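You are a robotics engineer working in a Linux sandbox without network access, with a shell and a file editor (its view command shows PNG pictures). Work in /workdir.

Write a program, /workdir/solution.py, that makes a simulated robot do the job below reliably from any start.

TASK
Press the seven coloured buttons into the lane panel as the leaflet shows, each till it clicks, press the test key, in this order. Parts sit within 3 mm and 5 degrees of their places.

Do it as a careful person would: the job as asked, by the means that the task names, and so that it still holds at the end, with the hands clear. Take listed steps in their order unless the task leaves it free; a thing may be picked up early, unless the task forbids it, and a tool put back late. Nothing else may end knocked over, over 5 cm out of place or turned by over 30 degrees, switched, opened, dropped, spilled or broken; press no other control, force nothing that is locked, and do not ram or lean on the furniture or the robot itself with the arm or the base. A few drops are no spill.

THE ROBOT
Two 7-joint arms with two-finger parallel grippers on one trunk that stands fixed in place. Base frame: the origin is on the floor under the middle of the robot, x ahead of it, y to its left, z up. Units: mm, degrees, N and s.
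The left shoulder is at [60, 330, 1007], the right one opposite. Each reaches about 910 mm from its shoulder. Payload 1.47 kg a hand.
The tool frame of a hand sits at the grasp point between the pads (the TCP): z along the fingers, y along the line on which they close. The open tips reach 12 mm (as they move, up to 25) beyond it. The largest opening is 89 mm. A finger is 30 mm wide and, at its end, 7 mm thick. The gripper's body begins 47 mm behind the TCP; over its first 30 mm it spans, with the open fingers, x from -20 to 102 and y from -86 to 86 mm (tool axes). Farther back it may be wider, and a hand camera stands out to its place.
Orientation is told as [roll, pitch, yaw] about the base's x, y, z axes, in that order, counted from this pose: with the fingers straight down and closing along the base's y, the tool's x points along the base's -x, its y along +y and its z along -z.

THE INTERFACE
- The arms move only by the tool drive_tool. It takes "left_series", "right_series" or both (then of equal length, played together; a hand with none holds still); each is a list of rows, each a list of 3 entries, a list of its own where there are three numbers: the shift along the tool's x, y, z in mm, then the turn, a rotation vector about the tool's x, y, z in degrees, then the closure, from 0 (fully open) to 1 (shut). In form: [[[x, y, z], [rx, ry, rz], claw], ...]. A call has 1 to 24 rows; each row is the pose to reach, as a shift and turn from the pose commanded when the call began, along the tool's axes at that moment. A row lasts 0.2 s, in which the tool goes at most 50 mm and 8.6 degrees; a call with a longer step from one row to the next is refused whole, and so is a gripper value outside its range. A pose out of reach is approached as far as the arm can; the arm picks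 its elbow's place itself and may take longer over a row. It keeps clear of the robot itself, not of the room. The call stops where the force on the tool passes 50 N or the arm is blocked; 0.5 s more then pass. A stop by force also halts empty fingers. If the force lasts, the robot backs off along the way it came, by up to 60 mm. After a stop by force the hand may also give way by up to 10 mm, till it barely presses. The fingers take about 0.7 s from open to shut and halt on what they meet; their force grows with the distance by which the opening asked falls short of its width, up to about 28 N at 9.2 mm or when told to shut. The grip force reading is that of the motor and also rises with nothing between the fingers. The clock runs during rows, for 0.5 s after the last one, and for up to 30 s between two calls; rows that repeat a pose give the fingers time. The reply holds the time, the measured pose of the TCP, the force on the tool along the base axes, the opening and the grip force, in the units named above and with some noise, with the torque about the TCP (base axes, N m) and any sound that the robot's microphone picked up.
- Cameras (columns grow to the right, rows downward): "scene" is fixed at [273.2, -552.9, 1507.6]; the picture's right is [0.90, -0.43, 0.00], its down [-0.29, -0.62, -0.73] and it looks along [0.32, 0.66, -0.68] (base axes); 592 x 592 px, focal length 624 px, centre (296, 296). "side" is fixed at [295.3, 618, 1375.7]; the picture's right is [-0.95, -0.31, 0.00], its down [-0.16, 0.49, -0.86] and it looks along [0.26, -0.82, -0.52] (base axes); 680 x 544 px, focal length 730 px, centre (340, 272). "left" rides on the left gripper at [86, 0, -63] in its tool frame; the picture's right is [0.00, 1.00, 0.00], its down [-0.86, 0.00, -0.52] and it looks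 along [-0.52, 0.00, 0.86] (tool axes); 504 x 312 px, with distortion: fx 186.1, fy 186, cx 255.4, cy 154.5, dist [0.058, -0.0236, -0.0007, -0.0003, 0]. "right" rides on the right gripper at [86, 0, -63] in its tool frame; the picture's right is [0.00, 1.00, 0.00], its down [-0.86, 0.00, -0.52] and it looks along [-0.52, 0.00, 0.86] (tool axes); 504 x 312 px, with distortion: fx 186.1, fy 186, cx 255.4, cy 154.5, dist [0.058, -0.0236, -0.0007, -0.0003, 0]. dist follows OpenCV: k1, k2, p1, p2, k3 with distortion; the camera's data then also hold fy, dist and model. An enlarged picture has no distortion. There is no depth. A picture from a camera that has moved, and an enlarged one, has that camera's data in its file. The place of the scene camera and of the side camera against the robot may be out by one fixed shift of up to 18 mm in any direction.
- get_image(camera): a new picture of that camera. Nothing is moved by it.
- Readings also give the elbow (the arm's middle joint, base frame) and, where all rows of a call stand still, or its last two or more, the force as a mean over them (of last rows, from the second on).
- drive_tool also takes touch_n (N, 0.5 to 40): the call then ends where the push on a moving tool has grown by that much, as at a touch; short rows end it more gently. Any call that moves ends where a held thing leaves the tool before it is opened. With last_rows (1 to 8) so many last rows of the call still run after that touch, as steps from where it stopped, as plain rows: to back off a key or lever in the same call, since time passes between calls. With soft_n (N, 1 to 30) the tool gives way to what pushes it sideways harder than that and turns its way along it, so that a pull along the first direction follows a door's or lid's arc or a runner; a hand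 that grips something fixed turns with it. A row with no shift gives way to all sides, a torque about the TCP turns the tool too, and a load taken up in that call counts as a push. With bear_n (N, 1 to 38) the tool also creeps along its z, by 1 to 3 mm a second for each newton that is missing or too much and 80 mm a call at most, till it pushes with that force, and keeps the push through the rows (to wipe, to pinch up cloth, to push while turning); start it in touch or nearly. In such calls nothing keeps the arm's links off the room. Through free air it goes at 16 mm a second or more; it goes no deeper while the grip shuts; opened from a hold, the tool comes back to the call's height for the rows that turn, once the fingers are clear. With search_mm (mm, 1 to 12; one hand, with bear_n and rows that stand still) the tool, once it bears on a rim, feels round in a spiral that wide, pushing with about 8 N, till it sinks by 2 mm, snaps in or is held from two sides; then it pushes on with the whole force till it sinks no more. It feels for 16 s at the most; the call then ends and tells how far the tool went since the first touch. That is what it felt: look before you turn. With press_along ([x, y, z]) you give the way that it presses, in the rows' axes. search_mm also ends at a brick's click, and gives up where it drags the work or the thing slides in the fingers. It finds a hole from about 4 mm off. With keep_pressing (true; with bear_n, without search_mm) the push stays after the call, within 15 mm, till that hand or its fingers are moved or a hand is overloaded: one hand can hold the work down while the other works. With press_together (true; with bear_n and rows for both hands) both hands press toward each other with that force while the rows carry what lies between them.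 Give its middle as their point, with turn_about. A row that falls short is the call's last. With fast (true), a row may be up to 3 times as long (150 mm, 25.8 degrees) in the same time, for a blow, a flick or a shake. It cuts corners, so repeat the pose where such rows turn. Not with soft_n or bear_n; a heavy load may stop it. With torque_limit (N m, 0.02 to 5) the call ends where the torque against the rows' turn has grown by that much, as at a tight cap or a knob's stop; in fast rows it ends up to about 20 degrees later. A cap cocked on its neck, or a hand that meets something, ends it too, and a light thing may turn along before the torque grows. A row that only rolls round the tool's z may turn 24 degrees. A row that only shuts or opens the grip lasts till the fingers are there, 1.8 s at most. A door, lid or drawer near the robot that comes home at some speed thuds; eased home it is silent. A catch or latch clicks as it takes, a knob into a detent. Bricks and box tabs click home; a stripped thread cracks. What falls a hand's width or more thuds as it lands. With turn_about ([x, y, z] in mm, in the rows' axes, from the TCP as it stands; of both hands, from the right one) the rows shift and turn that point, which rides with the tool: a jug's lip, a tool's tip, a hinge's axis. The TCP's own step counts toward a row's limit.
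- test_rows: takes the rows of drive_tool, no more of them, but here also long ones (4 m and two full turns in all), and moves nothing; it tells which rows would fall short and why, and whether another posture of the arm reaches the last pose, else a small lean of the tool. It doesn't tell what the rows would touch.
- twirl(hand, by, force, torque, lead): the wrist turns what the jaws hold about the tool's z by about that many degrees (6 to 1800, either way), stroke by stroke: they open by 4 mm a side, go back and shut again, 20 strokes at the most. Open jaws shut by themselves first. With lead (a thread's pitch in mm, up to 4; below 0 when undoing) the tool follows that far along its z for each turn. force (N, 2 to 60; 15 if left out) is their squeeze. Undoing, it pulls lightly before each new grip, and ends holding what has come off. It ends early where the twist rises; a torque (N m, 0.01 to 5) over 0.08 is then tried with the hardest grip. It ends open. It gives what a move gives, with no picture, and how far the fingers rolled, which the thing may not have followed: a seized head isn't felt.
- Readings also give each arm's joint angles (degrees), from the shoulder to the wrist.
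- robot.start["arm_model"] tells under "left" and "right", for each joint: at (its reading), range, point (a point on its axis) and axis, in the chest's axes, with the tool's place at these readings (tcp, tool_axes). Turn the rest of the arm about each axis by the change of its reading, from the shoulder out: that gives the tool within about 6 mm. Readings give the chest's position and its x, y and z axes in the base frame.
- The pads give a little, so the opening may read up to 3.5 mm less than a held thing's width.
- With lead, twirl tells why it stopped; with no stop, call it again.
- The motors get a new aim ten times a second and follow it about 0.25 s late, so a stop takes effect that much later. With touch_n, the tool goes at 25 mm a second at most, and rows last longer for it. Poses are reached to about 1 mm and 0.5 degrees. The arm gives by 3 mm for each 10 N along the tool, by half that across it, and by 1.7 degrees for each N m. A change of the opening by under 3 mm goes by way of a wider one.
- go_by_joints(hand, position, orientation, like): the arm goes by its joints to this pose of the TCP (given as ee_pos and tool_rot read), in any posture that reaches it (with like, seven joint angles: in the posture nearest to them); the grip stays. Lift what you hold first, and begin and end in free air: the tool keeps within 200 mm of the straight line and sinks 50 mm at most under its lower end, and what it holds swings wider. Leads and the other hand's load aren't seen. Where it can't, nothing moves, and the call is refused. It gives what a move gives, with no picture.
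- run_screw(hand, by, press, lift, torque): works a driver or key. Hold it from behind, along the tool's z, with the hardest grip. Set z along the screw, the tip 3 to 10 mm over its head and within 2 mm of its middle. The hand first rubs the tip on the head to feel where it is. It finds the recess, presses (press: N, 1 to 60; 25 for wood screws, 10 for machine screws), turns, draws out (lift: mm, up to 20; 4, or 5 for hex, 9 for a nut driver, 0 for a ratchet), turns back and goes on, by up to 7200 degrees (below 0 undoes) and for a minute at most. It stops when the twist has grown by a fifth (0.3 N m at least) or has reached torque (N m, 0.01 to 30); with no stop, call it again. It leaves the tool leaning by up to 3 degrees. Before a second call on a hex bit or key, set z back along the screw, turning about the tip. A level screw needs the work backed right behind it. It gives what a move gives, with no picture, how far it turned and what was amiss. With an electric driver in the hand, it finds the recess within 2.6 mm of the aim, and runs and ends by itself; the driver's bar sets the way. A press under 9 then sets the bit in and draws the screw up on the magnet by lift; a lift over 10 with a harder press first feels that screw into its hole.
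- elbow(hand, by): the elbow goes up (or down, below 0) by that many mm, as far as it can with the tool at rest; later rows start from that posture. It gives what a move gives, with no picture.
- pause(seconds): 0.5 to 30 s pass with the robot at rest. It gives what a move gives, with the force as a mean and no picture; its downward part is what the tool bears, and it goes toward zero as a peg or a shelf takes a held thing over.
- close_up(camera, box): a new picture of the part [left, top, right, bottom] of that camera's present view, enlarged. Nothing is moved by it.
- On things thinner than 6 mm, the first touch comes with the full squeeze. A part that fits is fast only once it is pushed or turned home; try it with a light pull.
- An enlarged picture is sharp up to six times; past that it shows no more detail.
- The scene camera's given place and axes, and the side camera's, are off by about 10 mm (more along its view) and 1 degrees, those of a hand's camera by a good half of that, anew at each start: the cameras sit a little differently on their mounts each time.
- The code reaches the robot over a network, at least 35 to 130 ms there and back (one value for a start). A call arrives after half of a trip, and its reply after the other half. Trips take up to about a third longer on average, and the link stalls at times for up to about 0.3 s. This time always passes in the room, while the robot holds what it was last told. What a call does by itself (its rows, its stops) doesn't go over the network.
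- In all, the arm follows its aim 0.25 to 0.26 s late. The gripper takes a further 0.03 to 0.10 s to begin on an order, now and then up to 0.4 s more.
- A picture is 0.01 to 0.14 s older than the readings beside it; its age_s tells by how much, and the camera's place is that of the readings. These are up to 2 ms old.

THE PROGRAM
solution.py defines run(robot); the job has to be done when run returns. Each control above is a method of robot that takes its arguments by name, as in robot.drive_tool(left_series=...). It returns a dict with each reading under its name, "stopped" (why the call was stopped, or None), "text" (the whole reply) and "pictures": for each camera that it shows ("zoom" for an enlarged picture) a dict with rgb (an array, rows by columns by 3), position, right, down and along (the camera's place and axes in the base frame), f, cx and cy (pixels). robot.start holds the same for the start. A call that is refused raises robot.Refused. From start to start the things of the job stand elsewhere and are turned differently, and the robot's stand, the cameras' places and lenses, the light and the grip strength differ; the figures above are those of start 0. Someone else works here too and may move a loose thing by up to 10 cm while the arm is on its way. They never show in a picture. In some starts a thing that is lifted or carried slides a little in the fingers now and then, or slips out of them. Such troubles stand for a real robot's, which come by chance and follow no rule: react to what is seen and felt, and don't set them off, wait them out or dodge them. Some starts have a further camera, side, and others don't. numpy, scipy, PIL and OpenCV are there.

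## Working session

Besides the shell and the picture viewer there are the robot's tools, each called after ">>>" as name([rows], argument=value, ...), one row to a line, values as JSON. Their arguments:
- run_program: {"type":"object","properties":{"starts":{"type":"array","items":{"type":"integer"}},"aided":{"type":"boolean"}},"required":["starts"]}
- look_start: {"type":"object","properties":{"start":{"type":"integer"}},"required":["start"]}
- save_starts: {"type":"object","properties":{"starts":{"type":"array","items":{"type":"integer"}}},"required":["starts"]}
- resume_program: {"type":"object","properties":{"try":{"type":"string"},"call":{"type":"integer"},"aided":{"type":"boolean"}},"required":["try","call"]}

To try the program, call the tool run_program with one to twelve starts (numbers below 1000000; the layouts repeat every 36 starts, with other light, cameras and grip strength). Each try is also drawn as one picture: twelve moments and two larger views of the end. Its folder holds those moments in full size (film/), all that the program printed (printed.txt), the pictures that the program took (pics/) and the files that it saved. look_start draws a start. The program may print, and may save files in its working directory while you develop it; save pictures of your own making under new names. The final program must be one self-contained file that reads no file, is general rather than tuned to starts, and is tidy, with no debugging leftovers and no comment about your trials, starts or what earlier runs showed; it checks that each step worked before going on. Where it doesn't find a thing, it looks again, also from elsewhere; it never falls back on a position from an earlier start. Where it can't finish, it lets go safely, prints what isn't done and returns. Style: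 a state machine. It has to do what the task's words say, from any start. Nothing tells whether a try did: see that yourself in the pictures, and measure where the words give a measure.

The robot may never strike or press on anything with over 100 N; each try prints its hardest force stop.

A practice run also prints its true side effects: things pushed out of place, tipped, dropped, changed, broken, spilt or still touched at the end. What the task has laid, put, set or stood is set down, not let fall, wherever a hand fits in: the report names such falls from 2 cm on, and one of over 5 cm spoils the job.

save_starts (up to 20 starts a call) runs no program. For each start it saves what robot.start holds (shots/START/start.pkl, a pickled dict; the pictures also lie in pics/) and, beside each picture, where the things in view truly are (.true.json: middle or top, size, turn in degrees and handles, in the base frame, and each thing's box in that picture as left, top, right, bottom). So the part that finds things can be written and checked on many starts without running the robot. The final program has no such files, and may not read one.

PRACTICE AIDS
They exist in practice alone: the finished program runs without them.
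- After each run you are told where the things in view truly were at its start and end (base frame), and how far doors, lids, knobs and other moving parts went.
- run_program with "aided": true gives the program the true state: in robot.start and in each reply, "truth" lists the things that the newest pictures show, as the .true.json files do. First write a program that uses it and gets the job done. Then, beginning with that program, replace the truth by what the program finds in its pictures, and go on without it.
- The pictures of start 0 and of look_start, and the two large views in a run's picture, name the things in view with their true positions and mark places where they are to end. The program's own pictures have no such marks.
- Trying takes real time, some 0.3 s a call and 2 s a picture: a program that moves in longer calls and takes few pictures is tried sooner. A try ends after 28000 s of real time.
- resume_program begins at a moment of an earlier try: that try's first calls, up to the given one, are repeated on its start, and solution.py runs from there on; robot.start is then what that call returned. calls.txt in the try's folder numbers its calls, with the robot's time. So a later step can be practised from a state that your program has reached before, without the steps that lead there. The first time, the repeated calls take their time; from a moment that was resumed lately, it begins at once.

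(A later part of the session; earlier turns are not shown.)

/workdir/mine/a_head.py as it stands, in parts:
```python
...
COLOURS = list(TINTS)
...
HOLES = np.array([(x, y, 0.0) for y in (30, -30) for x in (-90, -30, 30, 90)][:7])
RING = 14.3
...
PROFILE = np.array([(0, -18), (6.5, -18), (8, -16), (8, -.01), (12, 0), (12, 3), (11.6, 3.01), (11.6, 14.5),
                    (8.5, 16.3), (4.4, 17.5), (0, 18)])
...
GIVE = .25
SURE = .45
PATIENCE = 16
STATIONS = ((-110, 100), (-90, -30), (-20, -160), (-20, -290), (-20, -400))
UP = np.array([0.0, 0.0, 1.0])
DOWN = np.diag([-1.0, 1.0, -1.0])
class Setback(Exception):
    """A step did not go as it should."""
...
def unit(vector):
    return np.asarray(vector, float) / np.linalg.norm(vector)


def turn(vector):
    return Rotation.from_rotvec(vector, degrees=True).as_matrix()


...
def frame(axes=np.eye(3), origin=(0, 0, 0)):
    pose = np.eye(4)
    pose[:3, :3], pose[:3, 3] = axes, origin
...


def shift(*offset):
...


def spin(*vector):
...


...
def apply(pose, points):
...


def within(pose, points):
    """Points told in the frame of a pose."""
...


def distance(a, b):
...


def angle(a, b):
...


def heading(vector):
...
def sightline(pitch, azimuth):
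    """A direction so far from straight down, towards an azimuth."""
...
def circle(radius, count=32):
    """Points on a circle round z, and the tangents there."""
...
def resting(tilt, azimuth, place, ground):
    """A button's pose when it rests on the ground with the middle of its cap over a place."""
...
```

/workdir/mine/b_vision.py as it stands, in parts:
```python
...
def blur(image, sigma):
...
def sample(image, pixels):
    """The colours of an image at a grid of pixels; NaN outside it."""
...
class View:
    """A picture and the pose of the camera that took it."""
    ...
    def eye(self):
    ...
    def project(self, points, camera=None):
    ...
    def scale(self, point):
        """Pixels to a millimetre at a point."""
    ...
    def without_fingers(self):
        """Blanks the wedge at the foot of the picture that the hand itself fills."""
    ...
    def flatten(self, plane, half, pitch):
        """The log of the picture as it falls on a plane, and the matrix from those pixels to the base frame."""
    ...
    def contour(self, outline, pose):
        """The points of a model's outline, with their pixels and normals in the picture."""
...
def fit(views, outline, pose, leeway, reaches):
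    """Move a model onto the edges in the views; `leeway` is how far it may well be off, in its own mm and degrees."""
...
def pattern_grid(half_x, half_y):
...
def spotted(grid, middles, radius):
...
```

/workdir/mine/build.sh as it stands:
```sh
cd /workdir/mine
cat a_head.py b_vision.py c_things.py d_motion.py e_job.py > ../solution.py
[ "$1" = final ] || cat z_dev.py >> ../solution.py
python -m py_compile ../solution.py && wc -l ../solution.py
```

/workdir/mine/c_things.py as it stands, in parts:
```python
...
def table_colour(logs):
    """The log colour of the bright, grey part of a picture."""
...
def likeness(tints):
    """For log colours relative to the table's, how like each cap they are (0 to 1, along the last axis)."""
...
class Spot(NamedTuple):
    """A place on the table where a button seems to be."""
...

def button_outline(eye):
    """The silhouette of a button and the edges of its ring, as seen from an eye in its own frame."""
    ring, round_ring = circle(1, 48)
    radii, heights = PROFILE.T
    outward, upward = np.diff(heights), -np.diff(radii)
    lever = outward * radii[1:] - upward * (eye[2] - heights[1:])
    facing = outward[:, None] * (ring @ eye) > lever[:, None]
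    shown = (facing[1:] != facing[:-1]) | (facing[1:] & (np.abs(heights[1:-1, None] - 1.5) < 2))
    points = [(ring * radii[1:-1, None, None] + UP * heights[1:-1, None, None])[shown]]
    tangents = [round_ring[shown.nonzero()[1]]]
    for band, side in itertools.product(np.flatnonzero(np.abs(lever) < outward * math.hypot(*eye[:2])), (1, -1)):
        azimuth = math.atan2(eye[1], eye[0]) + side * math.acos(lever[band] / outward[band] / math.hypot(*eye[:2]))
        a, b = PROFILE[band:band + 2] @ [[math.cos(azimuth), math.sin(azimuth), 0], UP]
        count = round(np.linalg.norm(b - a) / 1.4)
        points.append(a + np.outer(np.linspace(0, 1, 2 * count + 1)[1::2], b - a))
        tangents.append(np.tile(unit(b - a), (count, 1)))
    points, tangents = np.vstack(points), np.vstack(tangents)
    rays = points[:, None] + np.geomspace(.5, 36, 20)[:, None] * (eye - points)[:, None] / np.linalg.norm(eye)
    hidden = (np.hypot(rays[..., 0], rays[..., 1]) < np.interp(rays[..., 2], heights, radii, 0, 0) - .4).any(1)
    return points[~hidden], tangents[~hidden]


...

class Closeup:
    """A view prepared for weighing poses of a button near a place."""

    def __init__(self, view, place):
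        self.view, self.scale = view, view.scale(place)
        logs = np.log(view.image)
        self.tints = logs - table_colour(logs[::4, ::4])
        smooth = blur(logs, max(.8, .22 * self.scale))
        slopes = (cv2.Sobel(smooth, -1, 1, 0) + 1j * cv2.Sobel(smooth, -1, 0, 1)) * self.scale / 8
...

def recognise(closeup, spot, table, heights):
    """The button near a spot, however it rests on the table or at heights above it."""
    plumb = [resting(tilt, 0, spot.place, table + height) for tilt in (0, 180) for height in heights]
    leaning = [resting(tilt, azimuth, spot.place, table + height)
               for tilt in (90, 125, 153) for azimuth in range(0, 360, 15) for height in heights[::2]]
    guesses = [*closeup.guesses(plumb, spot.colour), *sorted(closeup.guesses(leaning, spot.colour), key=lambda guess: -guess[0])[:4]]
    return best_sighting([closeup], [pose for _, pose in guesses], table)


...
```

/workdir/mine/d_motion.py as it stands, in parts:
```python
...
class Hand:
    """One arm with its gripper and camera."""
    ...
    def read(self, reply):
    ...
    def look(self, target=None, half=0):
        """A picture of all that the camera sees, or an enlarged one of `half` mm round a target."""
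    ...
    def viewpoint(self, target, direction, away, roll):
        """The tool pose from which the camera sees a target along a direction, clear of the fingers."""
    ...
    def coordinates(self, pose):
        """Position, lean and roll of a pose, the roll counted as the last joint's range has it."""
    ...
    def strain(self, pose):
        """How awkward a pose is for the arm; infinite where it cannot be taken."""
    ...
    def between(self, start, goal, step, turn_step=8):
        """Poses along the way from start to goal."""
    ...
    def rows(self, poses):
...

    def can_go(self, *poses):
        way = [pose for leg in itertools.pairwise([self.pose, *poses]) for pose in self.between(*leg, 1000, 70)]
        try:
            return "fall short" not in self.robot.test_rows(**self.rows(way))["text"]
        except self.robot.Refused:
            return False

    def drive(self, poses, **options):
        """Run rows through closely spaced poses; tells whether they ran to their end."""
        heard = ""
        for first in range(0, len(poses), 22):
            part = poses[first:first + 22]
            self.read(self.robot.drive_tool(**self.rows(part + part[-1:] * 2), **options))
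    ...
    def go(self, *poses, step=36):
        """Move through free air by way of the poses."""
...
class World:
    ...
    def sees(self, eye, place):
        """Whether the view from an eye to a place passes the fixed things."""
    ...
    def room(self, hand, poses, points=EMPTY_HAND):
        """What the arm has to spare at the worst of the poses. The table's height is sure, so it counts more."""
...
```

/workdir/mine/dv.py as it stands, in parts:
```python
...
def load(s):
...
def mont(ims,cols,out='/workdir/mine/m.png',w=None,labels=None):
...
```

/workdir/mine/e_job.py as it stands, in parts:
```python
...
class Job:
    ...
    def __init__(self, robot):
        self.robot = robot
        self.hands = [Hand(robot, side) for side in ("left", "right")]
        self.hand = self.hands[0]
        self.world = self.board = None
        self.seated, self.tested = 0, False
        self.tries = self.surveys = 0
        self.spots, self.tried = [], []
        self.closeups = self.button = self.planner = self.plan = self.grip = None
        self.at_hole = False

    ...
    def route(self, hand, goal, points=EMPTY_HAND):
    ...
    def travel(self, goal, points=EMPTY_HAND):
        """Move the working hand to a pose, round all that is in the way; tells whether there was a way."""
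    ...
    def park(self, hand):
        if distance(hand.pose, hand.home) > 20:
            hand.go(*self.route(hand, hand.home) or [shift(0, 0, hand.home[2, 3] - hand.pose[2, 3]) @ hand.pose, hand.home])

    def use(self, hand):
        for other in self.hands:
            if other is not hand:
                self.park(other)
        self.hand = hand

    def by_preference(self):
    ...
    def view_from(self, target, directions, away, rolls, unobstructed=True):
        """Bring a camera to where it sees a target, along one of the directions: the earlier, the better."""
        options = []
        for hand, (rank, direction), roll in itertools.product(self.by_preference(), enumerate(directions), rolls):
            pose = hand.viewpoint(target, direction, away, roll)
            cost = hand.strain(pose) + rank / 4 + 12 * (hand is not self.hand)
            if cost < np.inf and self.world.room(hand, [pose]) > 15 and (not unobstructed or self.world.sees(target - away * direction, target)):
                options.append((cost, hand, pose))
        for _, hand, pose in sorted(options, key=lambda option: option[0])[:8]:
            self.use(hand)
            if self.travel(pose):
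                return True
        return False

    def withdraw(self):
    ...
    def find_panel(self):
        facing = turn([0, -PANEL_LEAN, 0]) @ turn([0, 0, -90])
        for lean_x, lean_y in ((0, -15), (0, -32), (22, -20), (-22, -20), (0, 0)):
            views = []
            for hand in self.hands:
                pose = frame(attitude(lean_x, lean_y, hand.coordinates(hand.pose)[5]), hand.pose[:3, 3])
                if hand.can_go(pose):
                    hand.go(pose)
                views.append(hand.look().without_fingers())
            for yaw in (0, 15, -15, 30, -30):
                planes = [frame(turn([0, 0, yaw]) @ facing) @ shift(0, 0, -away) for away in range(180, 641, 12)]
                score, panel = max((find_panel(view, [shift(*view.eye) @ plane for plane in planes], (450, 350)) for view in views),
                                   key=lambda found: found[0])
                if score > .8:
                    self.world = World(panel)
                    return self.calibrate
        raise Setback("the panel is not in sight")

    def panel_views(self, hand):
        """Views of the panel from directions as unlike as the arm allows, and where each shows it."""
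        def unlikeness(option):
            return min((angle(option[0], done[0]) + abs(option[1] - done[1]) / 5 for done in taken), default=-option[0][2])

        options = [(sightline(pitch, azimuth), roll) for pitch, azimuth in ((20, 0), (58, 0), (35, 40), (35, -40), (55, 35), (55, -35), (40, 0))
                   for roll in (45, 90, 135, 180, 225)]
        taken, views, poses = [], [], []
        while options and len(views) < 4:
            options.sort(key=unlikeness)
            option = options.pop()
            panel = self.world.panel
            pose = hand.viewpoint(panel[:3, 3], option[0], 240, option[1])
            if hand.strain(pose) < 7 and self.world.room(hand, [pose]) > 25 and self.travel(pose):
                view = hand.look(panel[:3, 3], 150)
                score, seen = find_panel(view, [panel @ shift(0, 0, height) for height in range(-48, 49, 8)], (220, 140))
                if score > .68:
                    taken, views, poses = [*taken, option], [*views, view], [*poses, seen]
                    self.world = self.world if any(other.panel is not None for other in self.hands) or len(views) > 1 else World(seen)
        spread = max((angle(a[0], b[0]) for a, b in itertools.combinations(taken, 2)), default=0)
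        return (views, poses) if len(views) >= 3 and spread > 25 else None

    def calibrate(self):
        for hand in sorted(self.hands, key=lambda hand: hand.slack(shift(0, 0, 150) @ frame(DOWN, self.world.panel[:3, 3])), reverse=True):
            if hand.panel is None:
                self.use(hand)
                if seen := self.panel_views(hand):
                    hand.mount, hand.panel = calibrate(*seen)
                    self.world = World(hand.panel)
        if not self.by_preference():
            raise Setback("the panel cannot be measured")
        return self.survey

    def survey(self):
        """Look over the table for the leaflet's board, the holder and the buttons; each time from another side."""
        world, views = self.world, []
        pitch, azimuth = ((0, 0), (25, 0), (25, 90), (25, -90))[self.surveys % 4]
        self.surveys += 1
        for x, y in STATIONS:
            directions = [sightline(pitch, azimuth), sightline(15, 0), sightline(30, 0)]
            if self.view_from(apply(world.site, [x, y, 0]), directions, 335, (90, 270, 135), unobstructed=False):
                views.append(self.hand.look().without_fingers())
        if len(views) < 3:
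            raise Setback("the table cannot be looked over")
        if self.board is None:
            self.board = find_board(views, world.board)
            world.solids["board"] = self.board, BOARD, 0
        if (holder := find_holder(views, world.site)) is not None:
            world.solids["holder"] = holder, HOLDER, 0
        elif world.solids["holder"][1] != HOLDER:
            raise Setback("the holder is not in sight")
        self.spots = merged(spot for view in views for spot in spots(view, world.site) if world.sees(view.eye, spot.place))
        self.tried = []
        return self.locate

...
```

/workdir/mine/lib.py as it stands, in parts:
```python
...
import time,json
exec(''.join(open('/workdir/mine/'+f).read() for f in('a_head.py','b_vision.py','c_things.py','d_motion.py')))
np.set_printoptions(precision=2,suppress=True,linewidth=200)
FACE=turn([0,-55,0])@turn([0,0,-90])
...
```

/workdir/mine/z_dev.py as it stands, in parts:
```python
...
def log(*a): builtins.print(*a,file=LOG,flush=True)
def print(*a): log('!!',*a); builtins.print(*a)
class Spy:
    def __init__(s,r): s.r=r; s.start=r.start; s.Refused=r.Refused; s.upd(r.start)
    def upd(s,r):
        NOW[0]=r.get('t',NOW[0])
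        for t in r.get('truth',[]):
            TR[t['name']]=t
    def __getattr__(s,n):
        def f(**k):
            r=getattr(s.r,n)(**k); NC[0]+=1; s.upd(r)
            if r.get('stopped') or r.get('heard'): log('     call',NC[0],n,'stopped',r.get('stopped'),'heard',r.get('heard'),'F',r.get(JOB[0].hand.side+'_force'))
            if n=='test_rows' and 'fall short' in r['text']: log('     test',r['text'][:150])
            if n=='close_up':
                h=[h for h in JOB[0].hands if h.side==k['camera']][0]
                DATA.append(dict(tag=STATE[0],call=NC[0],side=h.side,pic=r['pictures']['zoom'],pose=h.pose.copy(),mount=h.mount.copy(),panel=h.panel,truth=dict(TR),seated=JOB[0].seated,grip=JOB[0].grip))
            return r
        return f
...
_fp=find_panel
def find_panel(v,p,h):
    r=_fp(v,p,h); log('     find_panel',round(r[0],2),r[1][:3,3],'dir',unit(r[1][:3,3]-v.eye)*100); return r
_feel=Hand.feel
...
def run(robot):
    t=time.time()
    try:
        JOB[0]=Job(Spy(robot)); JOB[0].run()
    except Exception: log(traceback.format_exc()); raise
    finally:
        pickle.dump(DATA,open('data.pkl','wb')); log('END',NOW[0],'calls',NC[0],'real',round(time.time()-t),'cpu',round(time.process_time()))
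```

View /workdir/mine/m.png

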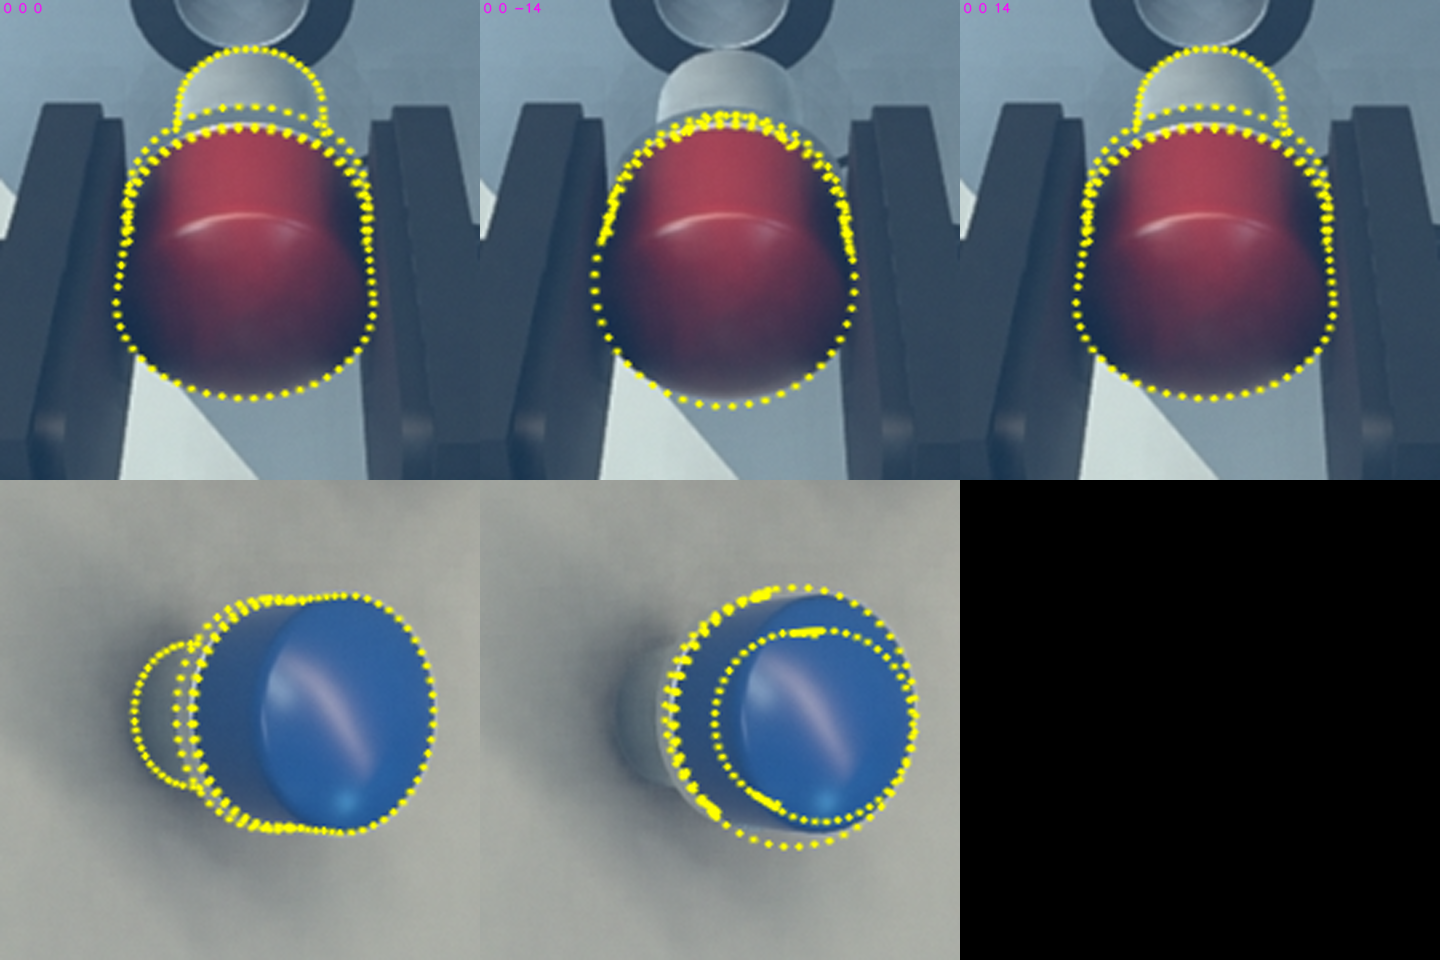

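```bash
cd /workdir/mine && python - <<'E'
import pickle,numpy as np
st=pickle.load(open('/workdir/shots/4/start.pkl','rb'))
for s in('left','right'):
    m=st['arm_model'][s]
    for k,v in m.items(): print(s,k,np.round(v,2).tolist())
print(st.keys())
E
grep -h "test " ../runs/012_*/log.txt | sed -E 's/.*test (left|right).*row [0-9]+: ([^;]*);.*/\1 \2/' | sort | uniq -c; grep -n -B3 -A3 "no way to take" ../runs/012_start38/log.txt | cut -c1-200; sed -n 20,30p ../runs/012_start40/calls.txt; ls ../runs/012_start40/film
```

```text
left at [75.24, -33.45, -32.01, 117.87, -16.98, 91.33, -132.68]
left range [[-175.0, 175.0], [-116.0, 118.0], [-175.0, 175.0], [-3.0, 181.0], [-175.0, 175.0], [-95.0, 178.0], [-175.0, 175.0]]
left point [[60.0, 330.0, 0.0], [60.0, 330.0, 0.0], [18.9, 486.2, 244.5], [55.2, 457.3, 269.0], [303.0, 222.3, 351.0], [303.0, 222.3, 351.0], [354.5, 166.5, 254.0]]
left axis [[0.0, 0.0, -1.0], [0.97, 0.25, 0.0], [0.14, -0.53, -0.83], [0.71, 0.64, -0.29], [-0.68, 0.73, -0.02], [0.73, 0.68, -0.0], [0.0, 0.0, 1.0]]
      3 !! All seven buttons clicked home and the test key is pressed.
      1 !! Not done: the blue button, the black button, the orange button, the test key
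      1 [241 393s] test orange right tries 0
      1 [395 642s] test orange right tries 0
      1 [397 608s] test orange right tries 0
    280 left joint 1 at its end (1 is at the shoulder)
     44 left joint 1, 6 at its end (1 is at the shoulder)
      4 left joint 1, 7 at its end (1 is at the shoulder)
      1 left joint 4 at its end (1 is at the shoulder)
      6 left joint 6 at its end (1 is at the shoulder)
      1 left joint 6, 7 at its end (1 is at the shoulder)
     35 left joint 7 at its end (1 is at the shoulder)
     11 left the arm is stretched
     16 left the arm would meet the robot's body
      1 right joint 4 at its end (1 is at the shoulder)
     27 right the arm would meet the robot's body
136-     best_sighting blue 0.53 [477.2 405.9 759. ] tilt 5 -155
137-   err [ -8.8 343.9   1. ] tilt 0
138-[246 387s] choose blue right tries 3
139:!! choose: there is no way to take the blue button
140-[246 387s] recover blue right tries 4
141-[248 397s] survey blue right tries 4
142-   board [162.2  88.2 131.9] -11 true [287.2 -33.1 133.2] -86.0 holder [ 545.4 -121.1  751.8] 0 [546.0, -120.0, 752.0]
20 21.5 s test_rows
21 24.0 s drive_tool
22 24.1 s close_up
23 24.4 s test_rows
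24 29.8 s drive_tool
25 32.1 s drive_tool
26 32.2 s close_up
27 32.4 s test_rows
28 36.6 s drive_tool
29 38.2 s pause
30 39.5 s drive_tool
00_0s.png
01_42s.png
02_82s.png
03_119s.png
04_172s.png
05_250s.png
06_392s.png
07_544s.png
08_708s.png
09_830s.png
10_975s.png
11_1128s.pngTraceback (most recent call last):
  File "<stdin>", line 5, in <module>
    return _wrapfunc(a, 'round', decimals=decimals, out=out)
    return _wrapit(obj, method, *args, **kwds)
    result = getattr(arr, method)(*args, **kwds)
numpy._core._exceptions._UFuncOutputCastingError: Cannot cast ufunc 'multiply' output from dtype('float64') to dtype('bool') with casting rule 'same_kind'
```

```bash
cd /workdir/mine && cat > t_fp.py <<'E'
from lib import *
def tp(D):
    key=np.array([d for d in D if 'test key' in d['truth']][-1]['truth']['test key']['centre']); return frame(FACE,key+FACE@[-90,30,-4])
g=pattern_grid(120,57); disc=spotted(g,HOLES,RING); inner=spotted(g,HOLES,8.3)
pats={'disc':1.-disc,'half':1.-disc+.5*inner,'ring':1.-disc+inner}
g2=pattern_grid(111,48); disc2=spotted(g2,HOLES,RING); inner2=spotted(g2,HOLES,8.3)
pats['small']=1.-disc2+.3*inner2
def scores(v,P,pat,hp):
    true=0;false=0
    for z in range(-120,121,12):
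        flat,tb=v.flatten(P@shift(0,0,z),(300,200),3); grey=flat.mean(2); ok=np.isfinite(grey)
        if hp: grey=grey-blur(np.nan_to_num(grey),hp)/(blur(ok,hp)+1e-6)
        grain=np.indices(grey.shape).sum(0)%2*np.where(ok,.02,.3)
        p=blur(pat,1)
        if hp: p=p-blur(p,hp); grey=blur(np.nan_to_num(grey),.8)
        sc=cv2.matchTemplate(np.float32(np.nan_to_num(grey,nan=4.7)+grain),p,cv2.TM_CCOEFF_NORMED)
        yy,xx=np.indices(sc.shape); pts=apply(tb,np.dstack([xx+(pat.shape[1]-1)/2,yy+(pat.shape[0]-1)/2,0*xx]))
        far=np.linalg.norm(v.project(pts)-v.project(P[:3,3]),axis=2)>25*v.scale(P[:3,3])
        true=max(true,sc[~far].max() if (~far).any() else 0); false=max(false,sc[far].max())
    return true,false
V=[]
for s in(36,37,38,40):
    D=load(s); P=tp(D)
    for d in [d for d in D if d['tag'] in('find_panel','calibrate')][:7]:
        v=View(d['pic']); V.append((v.without_fingers() if d['tag']=='find_panel' else v,P,d['tag']))
for name,hp in(('disc',0),('half',0),('small',0),('disc',6),('small',6),('small',4)):
    R=np.array([scores(v,P,pats[name],hp) for v,P,t in V]); f=np.array([t=='find_panel' for _,_,t in V])
    print(name,hp,'find',R[f,0],'cal',np.sort(R[~f,0])[[0,1,10,-1]],'false max',R[:,1].max().round(2))
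mont([np.nan_to_num(v.image-12) for v,P,t in V if t=='find_panel'],4,w=380)
E
python t_fp.py
```

```text
disc 0 find [0.29 0.82 0.63 0.85 0.43 0.9  0.58 0.87] cal [0.63 0.64 0.73 0.82] false max 0.67
half 0 find [0.26 0.81 0.62 0.86 0.41 0.88 0.56 0.87] cal [0.62 0.67 0.74 0.78] false max 0.66
small 0 find [0.27 0.84 0.64 0.86 0.44 0.9  0.63 0.88] cal [0.66 0.68 0.77 0.84] false max 0.71
disc 6 find [0.29 0.83 0.62 0.89 0.49 0.93 0.44 0.91] cal [0.66 0.75 0.86 0.93] false max 0.78
small 6 find [0.28 0.84 0.63 0.9  0.49 0.91 0.44 0.92] cal [0.71 0.78 0.87 0.91] false max 0.78
small 4 find [0.22 0.8  0.59 0.87 0.43 0.87 0.38 0.89] cal [0.66 0.73 0.83 0.87] false max 0.75
```

View /workdir/mine/m.png

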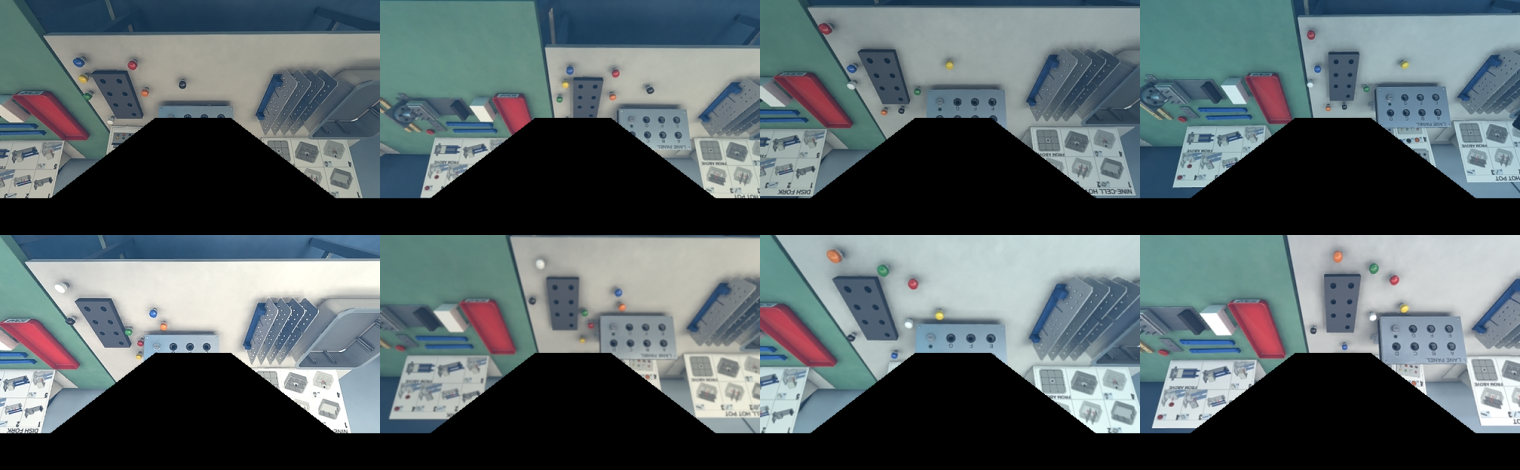

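```bash
cd /workdir/mine && python - <<'E'
s=open('c_things.py').read()
s=s.replace('''def button_outline(eye):''','''def in_sight(points, eye):
    """Which points of a button are not hidden by the button itself from an eye."""
    rays = points[:, None] + np.geomspace(.5, 36, 20)[:, None] * (eye - points)[:, None] / np.linalg.norm(eye)
    return (np.hypot(rays[..., 0], rays[..., 1]) > np.interp(rays[..., 2], *PROFILE.T[::-1], 0, 0) - .4).all(1)


def button_outline(eye):''')
s=s.replace('''    rays = points[:, None] + np.geomspace(.5, 36, 20)[:, None] * (eye - points)[:, None] / np.linalg.norm(eye)
    hidden = (np.hypot(rays[..., 0], rays[..., 1]) < np.interp(rays[..., 2], heights, radii, 0, 0) - .4).any(1)
    return points[~hidden], tangents[~hidden]
''','''    shown = in_sight(points, eye)
    return points[shown], tangents[shown]
''')
a=s.index('class Closeup:')
s=s[:a]+'''def button_skin(eye):
    """Points on the side of a button that is in view."""
    ring = circle(1, 24)[0]
    bands = np.array([(5, 17, 78), (9, 16, 63), (11.6, 13, 0), (11.6, 9, 0), (11.6, 5, 0), (10, 0, -90), (8, -5, 0), (8, -12, 0), (4, -18, -90)])
    points = np.vstack([ring * radius + UP * height for radius, height, _ in bands])
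    normals = np.vstack([ring * math.cos(slope) + UP * math.sin(slope) for slope in np.radians(bands[:, 2])])
    return points[(normals @ unit(eye) > .25) & in_sight(points, eye)]


class Closeup:
    """A view prepared for weighing poses of a button near a place."""

    def __init__(self, view, place):
        self.view, self.scale = view, view.scale(place)
        logs = np.log(view.image)
        self.likes = np.float32(likeness(logs - table_colour(logs[::4, ::4])))
        smooth = blur(logs, max(.8, .22 * self.scale))
        slopes = (cv2.Sobel(smooth, -1, 1, 0) + 1j * cv2.Sobel(smooth, -1, 0, 1)) * self.scale / 8
        self.sharp = np.float32(np.dstack([(slopes ** 2).real.sum(2), (slopes ** 2).imag.sum(2), (np.abs(slopes) ** 2).sum(2)]))
        self.soft = blur(self.sharp, .6 * self.scale)

    def support(self, field, pose, shifts=np.zeros((1, 2)), outline=button_outline):
        """For each shift in the picture, the length of the outline along which edges run, and its whole length."""
        _, pixels, normals = self.view.contour(outline, pose)
        crowding = np.exp(-((pixels[:, None] - pixels) ** 2).sum(2) / (1.7 * self.scale) ** 2).sum(1)
        cosine, sine, power = np.moveaxis(sample(field, pixels + shifts[:, None]), 2, 0)
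        right, down = np.float32(normals.T)
        along = np.nan_to_num((cosine * (right ** 2 - down ** 2) + sine * 2 * right * down) / (power + .035 ** 2))
        return along @ (3 / crowding), (3 / crowding).sum()

    def hues(self, pose, shifts=np.zeros((1, 2))):
        """For each shift and colour, how many points of the cap show it less those of the stem that do; and the cap's count."""
        points = button_skin(within(pose, self.view.eye))
        pixels = np.clip(self.view.project(apply(pose, points)) + shifts[:, None], 0, np.subtract(self.likes.shape[1::-1], 1)).astype(int)
        cap = points[:, 2] > 3
        signs = np.where(cap[:, None], 1, [-1.5 * (name not in ("white", "black")) for name in COLOURS])
        return (self.likes[pixels[..., 1], pixels[..., 0]] * signs).sum(1), cap.sum()

    def guesses(self, poses, colour, reach=14):
        """Each pose moved, at its height, to where it suits the picture best, with its merit."""
        ticks = np.arange(-reach, reach + .1, 1.4) * self.scale
        shifts = np.array(list(itertools.product(ticks, ticks)))
        for pose in poses:
            (borne, length), (hues, count) = self.support(self.soft, pose, shifts), self.hues(pose, shifts)
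            merit = borne - .3 * length + .5 * (hues[:, COLOURS.index(colour)] - .2 * count)
            pixel = self.view.project(pose[:3, 3]) + shifts[merit.argmax()]
            ray = self.view.camera[:3, :3] @ np.linalg.solve(self.view.lens, [*pixel, 1])
            yield merit.max(), frame(pose[:3, :3], self.view.eye + ray * (pose[2, 3] - self.view.eye[2]) / ray[2])


class Sighting(NamedTuple):
    """A button's pose, how well its outline (in sum, and as a share in the worst view) and its colour are borne out."""
    pose: np.ndarray
    shape: float
    support: float
    hue: float
    colour: str | None

    @property
    def merit(self):
        return self.shape + .5 * self.hue


def sight(closeups, guess, leeway, outline=button_outline):
    """A guess at a button's pose, fitted to the views and judged by them."""
    pose = fit([closeup.view for closeup in closeups], outline, guess, np.array(leeway), (3, 2, 1.2, .7, .5))
    borne, length = np.array([np.r_[closeup.support(closeup.sharp, pose, outline=outline)] for closeup in closeups]).T
    hues, count = map(sum, zip(*(closeup.hues(pose) for closeup in closeups)))
    colour = COLOURS[hues.argmax()] if hues.max() > 2 + .08 * count else None
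    return Sighting(pose, (borne - .3 * length).sum(), (borne / length).min(), hues.max() - .2 * count, colour)


def best_sighting(closeups, guesses, table):
    """The guess that suits the views best, taken as upright or flat on the table where it may be."""
    best = max((sight(closeups, guess, (4, 4, 4, 6, 6, 0)) for guess in guesses), key=lambda sighting: sighting.merit)
    for tilt, leeway in ((0, (4, 4, .3, 0, 0, 0)), (90, (.3, 4, 4, 6, 0, 0))):
        flat = resting(tilt, heading(best.pose[:3, 2]), apply(best.pose, 9 * UP), table)
        if angle(flat[:3, 2], best.pose[:3, 2]) < 9 and distance(flat, best.pose) < 4:
            flat = sight(closeups, flat, leeway)
            best = flat if flat.merit > .88 * best.merit else best
    return best


def recognise(closeups, spot, table, heights):
    """The button near a spot, however it rests on the table or at heights above it."""
    plumb = [resting(tilt, 0, spot.place, table + height) for tilt in (0, 180) for height in heights]
    leaning = [resting(tilt, azimuth, spot.place, table + height)
               for tilt in (90, 125, 153) for azimuth in range(0, 360, 15) for height in heights[::2]]
    guesses = []
    for closeup in closeups:
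        guesses += [*closeup.guesses(plumb, spot.colour), *sorted(closeup.guesses(leaning, spot.colour), key=lambda guess: -guess[0])[:4]]
    return best_sighting(closeups, [pose for _, pose in guesses], table)


def in_fingers(view, expected):
    """The held button's pose: it may have slid or swivelled between the pads since it was as expected."""
    closeup = Closeup(view, expected[:3, 3])
    guesses = [expected @ shift(across, 0, 9 - slide) @ spin(0, swivel, 0) @ shift(0, 0, -9)
               for across, slide, swivel in itertools.product((0, -4, 4), (0, 4), (0, -14, 14))]
    sightings = [sight([closeup], guess, (1, 1, .7, 1, 5, 0)) for guess in guesses]
    best = max(sightings, key=lambda sighting: sighting.shape)
    return best if best.shape > 1.1 * sightings[0].shape else sightings[0]
'''
open('c_things.py','w').write(s)
E
cat > t_rec.py <<'E'
from lib import *
rng=np.random.default_rng(0)
items=[]
for s in sys.argv[1].split(','):
    D=load(s)
    for d in D:
        if d['tag'] in('locate','approach'):
            v=View(d['pic'],d['mount']); best=None
            for c in COLOURS:
                t=d['truth'].get(c+' lane button')
                if t:
                    e=np.linalg.norm(v.project(np.array(t['centre']))-[252,156])/v.scale(np.array(t['centre']))
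                    if e<22 and t['centre'][2]<790: best=(c,t)
            items.append((s,d['call'],d['tag'],v,best))
        if d['tag'] in('insert','set_down'):
            v=View(d['pic'],d['mount']); S=in_fingers(v,d['pose']@d['grip']); t=d['truth'][COLOURS[d['seated']]+' lane button']
            e=within(d['pose'],S.pose[:3,3])-within(d['pose'],t['centre']); dt=angle(S.pose[:3,2],UP)-t['tilt']
            if np.abs(e).max()>1.3 or abs(dt)>2: print('held',s,d['call'],e,round(dt,1),round(float(S.support),2))
good=[];bad=[]
for s,call,tag,v,b in items:
    if b:
        c,t=b; P=np.r_[t['centre'][:2]+rng.normal(0,4,2),762]
    else:
        ray=v.camera[:3,:3]@np.linalg.solve(v.lens,[252,156,1]); P=v.eye+ray*(762-v.eye[2])/ray[2]; c='black'
    t0=time.time(); S=recognise([Closeup(v,P)],Spot(1,P,c),740,(0,6,24)); t0=time.time()-t0
    if b:
        e=S.pose[:3,3]-t['centre']; dt=angle(S.pose[:3,2],UP)-t['tilt']; good.append(S.support)
        if np.abs(e).max()>1.6 or abs(dt)>4 or S.colour!=c: print(s,call,tag,c,S.colour,e,round(dt),t['tilt'],round(float(S.support),2),round(t0,1))
    else: bad.append((round(float(S.support),2),S.colour))
print(len(good),np.sort(good)[:8],sorted(bad,key=lambda x:-x[0])[:10])
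E
(python t_rec.py 36,37 > p1.txt 2>&1 & python t_rec.py 38,40 > p2.txt 2>&1; wait); cat p1.txt p2.txt
```

```text
36 141 locate yellow yellow [-3.01  2.13  2.97] 10 0 0.79 3.6
33 [0.74 0.75 0.77 0.79 0.83 0.83 0.84 0.84] [(0.41, 'blue'), (0.36, None), (0.32, 'white'), (0.32, None), (0.3, 'black'), (0.24, 'black'), (0.22, 'blue'), (0.19, 'black'), (0.16, 'black'), (0.16, 'blue')]
held 38 86 [ 0.14  0.69 -1.7 ] -0.3 0.78
held 40 182 [ 1.68  0.54 -1.55] 2.6 0.78
38 135 locate white white [-0.17 -1.3   1.33] 4 0 0.75 3.4
38 240 locate blue blue [-1.37 -1.04  0.57] 5 0 0.88 2.6
38 266 locate blue blue [-0.64 -1.79  1.34] 6 0 0.87 2.7
38 294 locate blue blue [ 0.2  -1.51  1.31] 5 0 0.87 2.8
40 607 approach white white [-0.28 -1.7   0.59] 2 0 0.85 3.8
40 814 locate yellow yellow [-0.32 -1.84  0.43] 5 0 0.87 3.5
40 840 locate yellow yellow [ 0.34 -2.33  0.25] 5 0 0.86 3.1
40 844 approach yellow yellow [ 0.91 -1.59  0.08] 4 0 0.89 2.8
51 [0.64 0.66 0.73 0.75 0.79 0.82 0.82 0.82] [(0.49, None), (0.46, 'black'), (0.46, None), (0.45, None), (0.42, 'blue'), (0.41, 'blue'), (0.39, 'blue'), (0.38, 'white'), (0.38, None), (0.38, None)]
```

```bash
cd /workdir/mine && python - <<'E'
s=open('c_things.py').read()
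s=s.replace("best.pose[:3, 2]) < 9 and distance(flat, best.pose) < 4:","best.pose[:3, 2]) < 12 and distance(flat, best.pose) < 4:").replace("flat.merit > .88 * best.merit","flat.merit > .75 * best.merit")
s=s.replace('''def recognise(closeups, spot, table, heights):''','''def recognise(closeup, spot, table, heights):''')
s=s.replace('''    guesses = []
    for closeup in closeups:
        guesses += [*closeup.guesses(plumb, spot.colour), *sorted(closeup.guesses(leaning, spot.colour), key=lambda guess: -guess[0])[:4]]
    return best_sighting(closeups, [pose for _, pose in guesses], table)''','''    guesses = [*closeup.guesses(plumb, spot.colour), *sorted(closeup.guesses(leaning, spot.colour), key=lambda guess: -guess[0])[:5]]
    return best_sighting([closeup], [pose for _, pose in guesses], table)''')
open('c_things.py','w').write(s)
s=open('t_rec.py').read().replace("recognise([Closeup(v,P)]","recognise(Closeup(v,P)"); open('t_rec.py','w').write(s)

s=open('a_head.py').read()
s=s.replace("SURE = .45","SURE = .55")
s=s.replace("STATIONS = ((-110, 100), (-90, -30), (-20, -160), (-20, -290), (-20, -400))","STATIONS = ((-110, 100, 0), (-90, -30, 0), (130, -130, 35), (-20, -160, 0), (130, -270, 35), (-20, -290, 0), (-20, -400, 0))\nPOSTURE = [0, -20, -25, 110, -10, 105, -90]")
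open('a_head.py','w').write(s)

s=open('d_motion.py').read()
s=s.replace('''    def can_go(self, *poses):
        way = [pose for leg in itertools.pairwise([self.pose, *poses]) for pose in self.between(*leg, 1000, 70)]
        try:
            return "fall short" not in self.robot.test_rows(**self.rows(way))["text"]
        except self.robot.Refused:
            return False
''','''    def can_go(self, *poses):
        way = [pose for leg in itertools.pairwise([self.pose, *poses]) for pose in self.between(*leg, 1000, 70)]
        try:
            return "fall short" not in self.robot.test_rows(**self.rows(way))["text"]
        except self.robot.Refused:
            return False

    def go_home(self):
        """From a place high up, go home by the joints, which also undoes any twist that the arm has gathered."""
        orientation = Rotation.from_matrix(self.home[:3, :3] @ DOWN).as_euler("xyz", degrees=True)
        self.read(self.robot.go_by_joints(hand=self.side, position=self.home[:3, 3].tolist(), orientation=orientation.tolist(), like=POSTURE))
''')
open('d_motion.py','w').write(s)

s=open('e_job.py').read()
s=s.replace('''        if distance(hand.pose, hand.home) > 20:
            hand.go(*self.route(hand, hand.home) or [shift(0, 0, hand.home[2, 3] - hand.pose[2, 3]) @ hand.pose, hand.home])
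''','''        if distance(hand.pose, hand.home) > 20:
            aloft = shift(0, 0, max(0, hand.home[2, 3] - hand.pose[2, 3])) @ hand.pose
            with contextlib.suppress(Setback):
                hand.go(*self.route(hand, hand.home) or self.route(hand, aloft) or [aloft])
            if hand.pose[2, 3] < hand.home[2, 3] - 60:
                raise Setback(f"the {hand.side} hand cannot get away from the table")
            hand.go_home()
''')
s=s.replace('''        options = []
        for hand, (rank, direction), roll in itertools.product(self.by_preference(), enumerate(directions), rolls):
            pose = hand.viewpoint(target, direction, away, roll)
            cost = hand.strain(pose) + rank / 4 + 12 * (hand is not self.hand)
            if cost < np.inf and self.world.room(hand, [pose]) > 15 and (not unobstructed or self.world.sees(target - away * direction, target)):
                options.append((cost, hand, pose))
        for _, hand, pose in sorted(options, key=lambda option: option[0])[:8]:
            self.use(hand)
            if self.travel(pose):
                return True
        return False
''','''        directions = [direction for direction in directions if not unobstructed or self.world.sees(target - away * direction, target)]
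        for hand in self.by_preference():
            options = [(hand.strain(pose := hand.viewpoint(target, direction, away, roll)) + rank / 4, pose)
                       for (rank, direction), roll in itertools.product(enumerate(directions), rolls)]
            poses = [pose for cost, pose in sorted(options, key=lambda option: option[0]) if cost < 12 and self.world.room(hand, [pose]) > 15]
            for pose in filter(hand.can_go, poses[:3] + poses[3::max(1, len(poses) // 6)]):
                self.use(hand)
                if self.travel(pose):
                    return True
        return False
''')
s=s.replace("((0, -15), (0, -32), (22, -20), (-22, -20), (0, 0))","((0, -25), (0, -10), (22, -25), (-22, -25), (0, -40))").replace("views.append(hand.look().without_fingers())\n            for yaw","views.append(hand.look())\n            for yaw").replace("if score > .8:","if score > .75:")
s=s.replace("if hand.strain(pose) < 7 and self.world.room(hand, [pose]) > 25 and self.travel(pose):","if hand.strain(pose) < 6 and self.world.room(hand, [pose]) > 25 and hand.can_go(pose) and self.travel(pose):").replace("if score > .68:","if score > .62:")
s=s.replace('''        pitch, azimuth = ((0, 0), (25, 0), (25, 90), (25, -90))[self.surveys % 4]
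        self.surveys += 1
        for x, y in STATIONS:
            directions = [sightline(pitch, azimuth), sightline(15, 0), sightline(30, 0)]
            if self.view_from(apply(world.site, [x, y, 0]), directions, 335, (90, 270, 135), unobstructed=False):
''','''        slant = turn(((0, 0, 0), (0, -20, 0), (22, 0, 0), (-22, 0, 0))[self.surveys % 4])
        self.surveys += 1
        for x, y, pitch in STATIONS:
            directions = [slant @ sightline(pitch, 0), sightline(pitch + 15, 0)]
            if self.view_from(apply(world.site, [x, y, 0]), directions, 335, (160 if pitch else 90,), unobstructed=False):
''')
s=s.replace('''        if not self.by_preference():
            return self.find_panel
''','''        if not self.calibrated:
            return self.calibrate if self.by_preference() else self.find_panel
''')
s=s.replace('''            raise Setback("the panel cannot be measured")
''','''            raise Setback("the panel cannot be measured")
        self.calibrated = True
''').replace("self.seated, self.tested = 0, False","self.calibrated, self.seated, self.tested = False, 0, False")
s=s.replace("        self.spots, self.tried = [], []\n","        self.spots = []\n").replace("        self.tried = []\n","")
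open('e_job.py','w').write(s)

s=open('z_dev.py').read()
s=s.replace('''            if r.get('stopped') or r.get('heard'): log('     call',NC[0],n,'stopped',r.get('stopped'),'heard',r.get('heard'),'F',r.get(JOB[0].hand.side+'_force'))
            if n=='test_rows' and 'fall short' in r['text']: log('     test',r['text'][:150])
''','''            st=r.get('stopped') or ''
            if (st and 'as much as was asked' not in st) or r.get('heard') not in(None,'snap','click'): log('     call',NC[0],n,st[:110],'heard',r.get('heard'))
            if n=='test_rows' and 'fall short' in r['text']:
                why=re.sub(r'.*?row \\d+: ([^;(]*).*',r'\\1',r['text'],flags=re.S); TESTS[list(k)[0][0]+' '+why]+=1
                JL.append((NC[0],'fail',list(k)[0][:-7],why,LAST[0]))
            if n in('drive_tool','go_by_joints'):
                for h in JOB[0].hands:
                    if h.side+'_series' in k or k.get('hand')==h.side: JL.append((NC[0],n,h.side,r[h.side+'_joint angles'],r[h.side+'_ee_pos'],r[h.side+'_tool_rot'],r[h.side+'_elbow']))
''')
s=s.replace("class Spy:","import re,collections\nTESTS=collections.Counter(); JL=[]; LAST=[None]\n_cg=Hand.can_go\ndef cg(h,*p): LAST[0]=[h.coordinates(q) for q in (h.pose,*p)]; return _cg(h,*p)\nHand.can_go=cg\nclass Spy:")
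s=s.replace("        r=f(j)\n","        try: r=f(j)\n        finally:\n            if TESTS: log('     tests failed',dict(TESTS)); TESTS.clear()\n")
s=s.replace("pickle.dump(DATA,open('data.pkl','wb'));","pickle.dump(DATA,open('data.pkl','wb')); pickle.dump(JL,open('joints.pkl','wb'));")
s=s.replace("def print(*a): log('!!',*a); builtins.print(*a)","def print(*a):\n    log('!!',*a)\n    if 'done' in a[0] or 'All seven' in a[0]: builtins.print(*a)")
s=s.replace("    r=_fp(v,p,h); log('     find_panel',round(r[0],2),r[1][:3,3],'dir',unit(r[1][:3,3]-v.eye)*100); return r","    r=_fp(v,p,h); TESTS[f'fp{r[0]:.2f}']+=1; return r")
open('z_dev.py','w').write(s)
E
sh build.sh
```

```text
1322 ../solution.py
```

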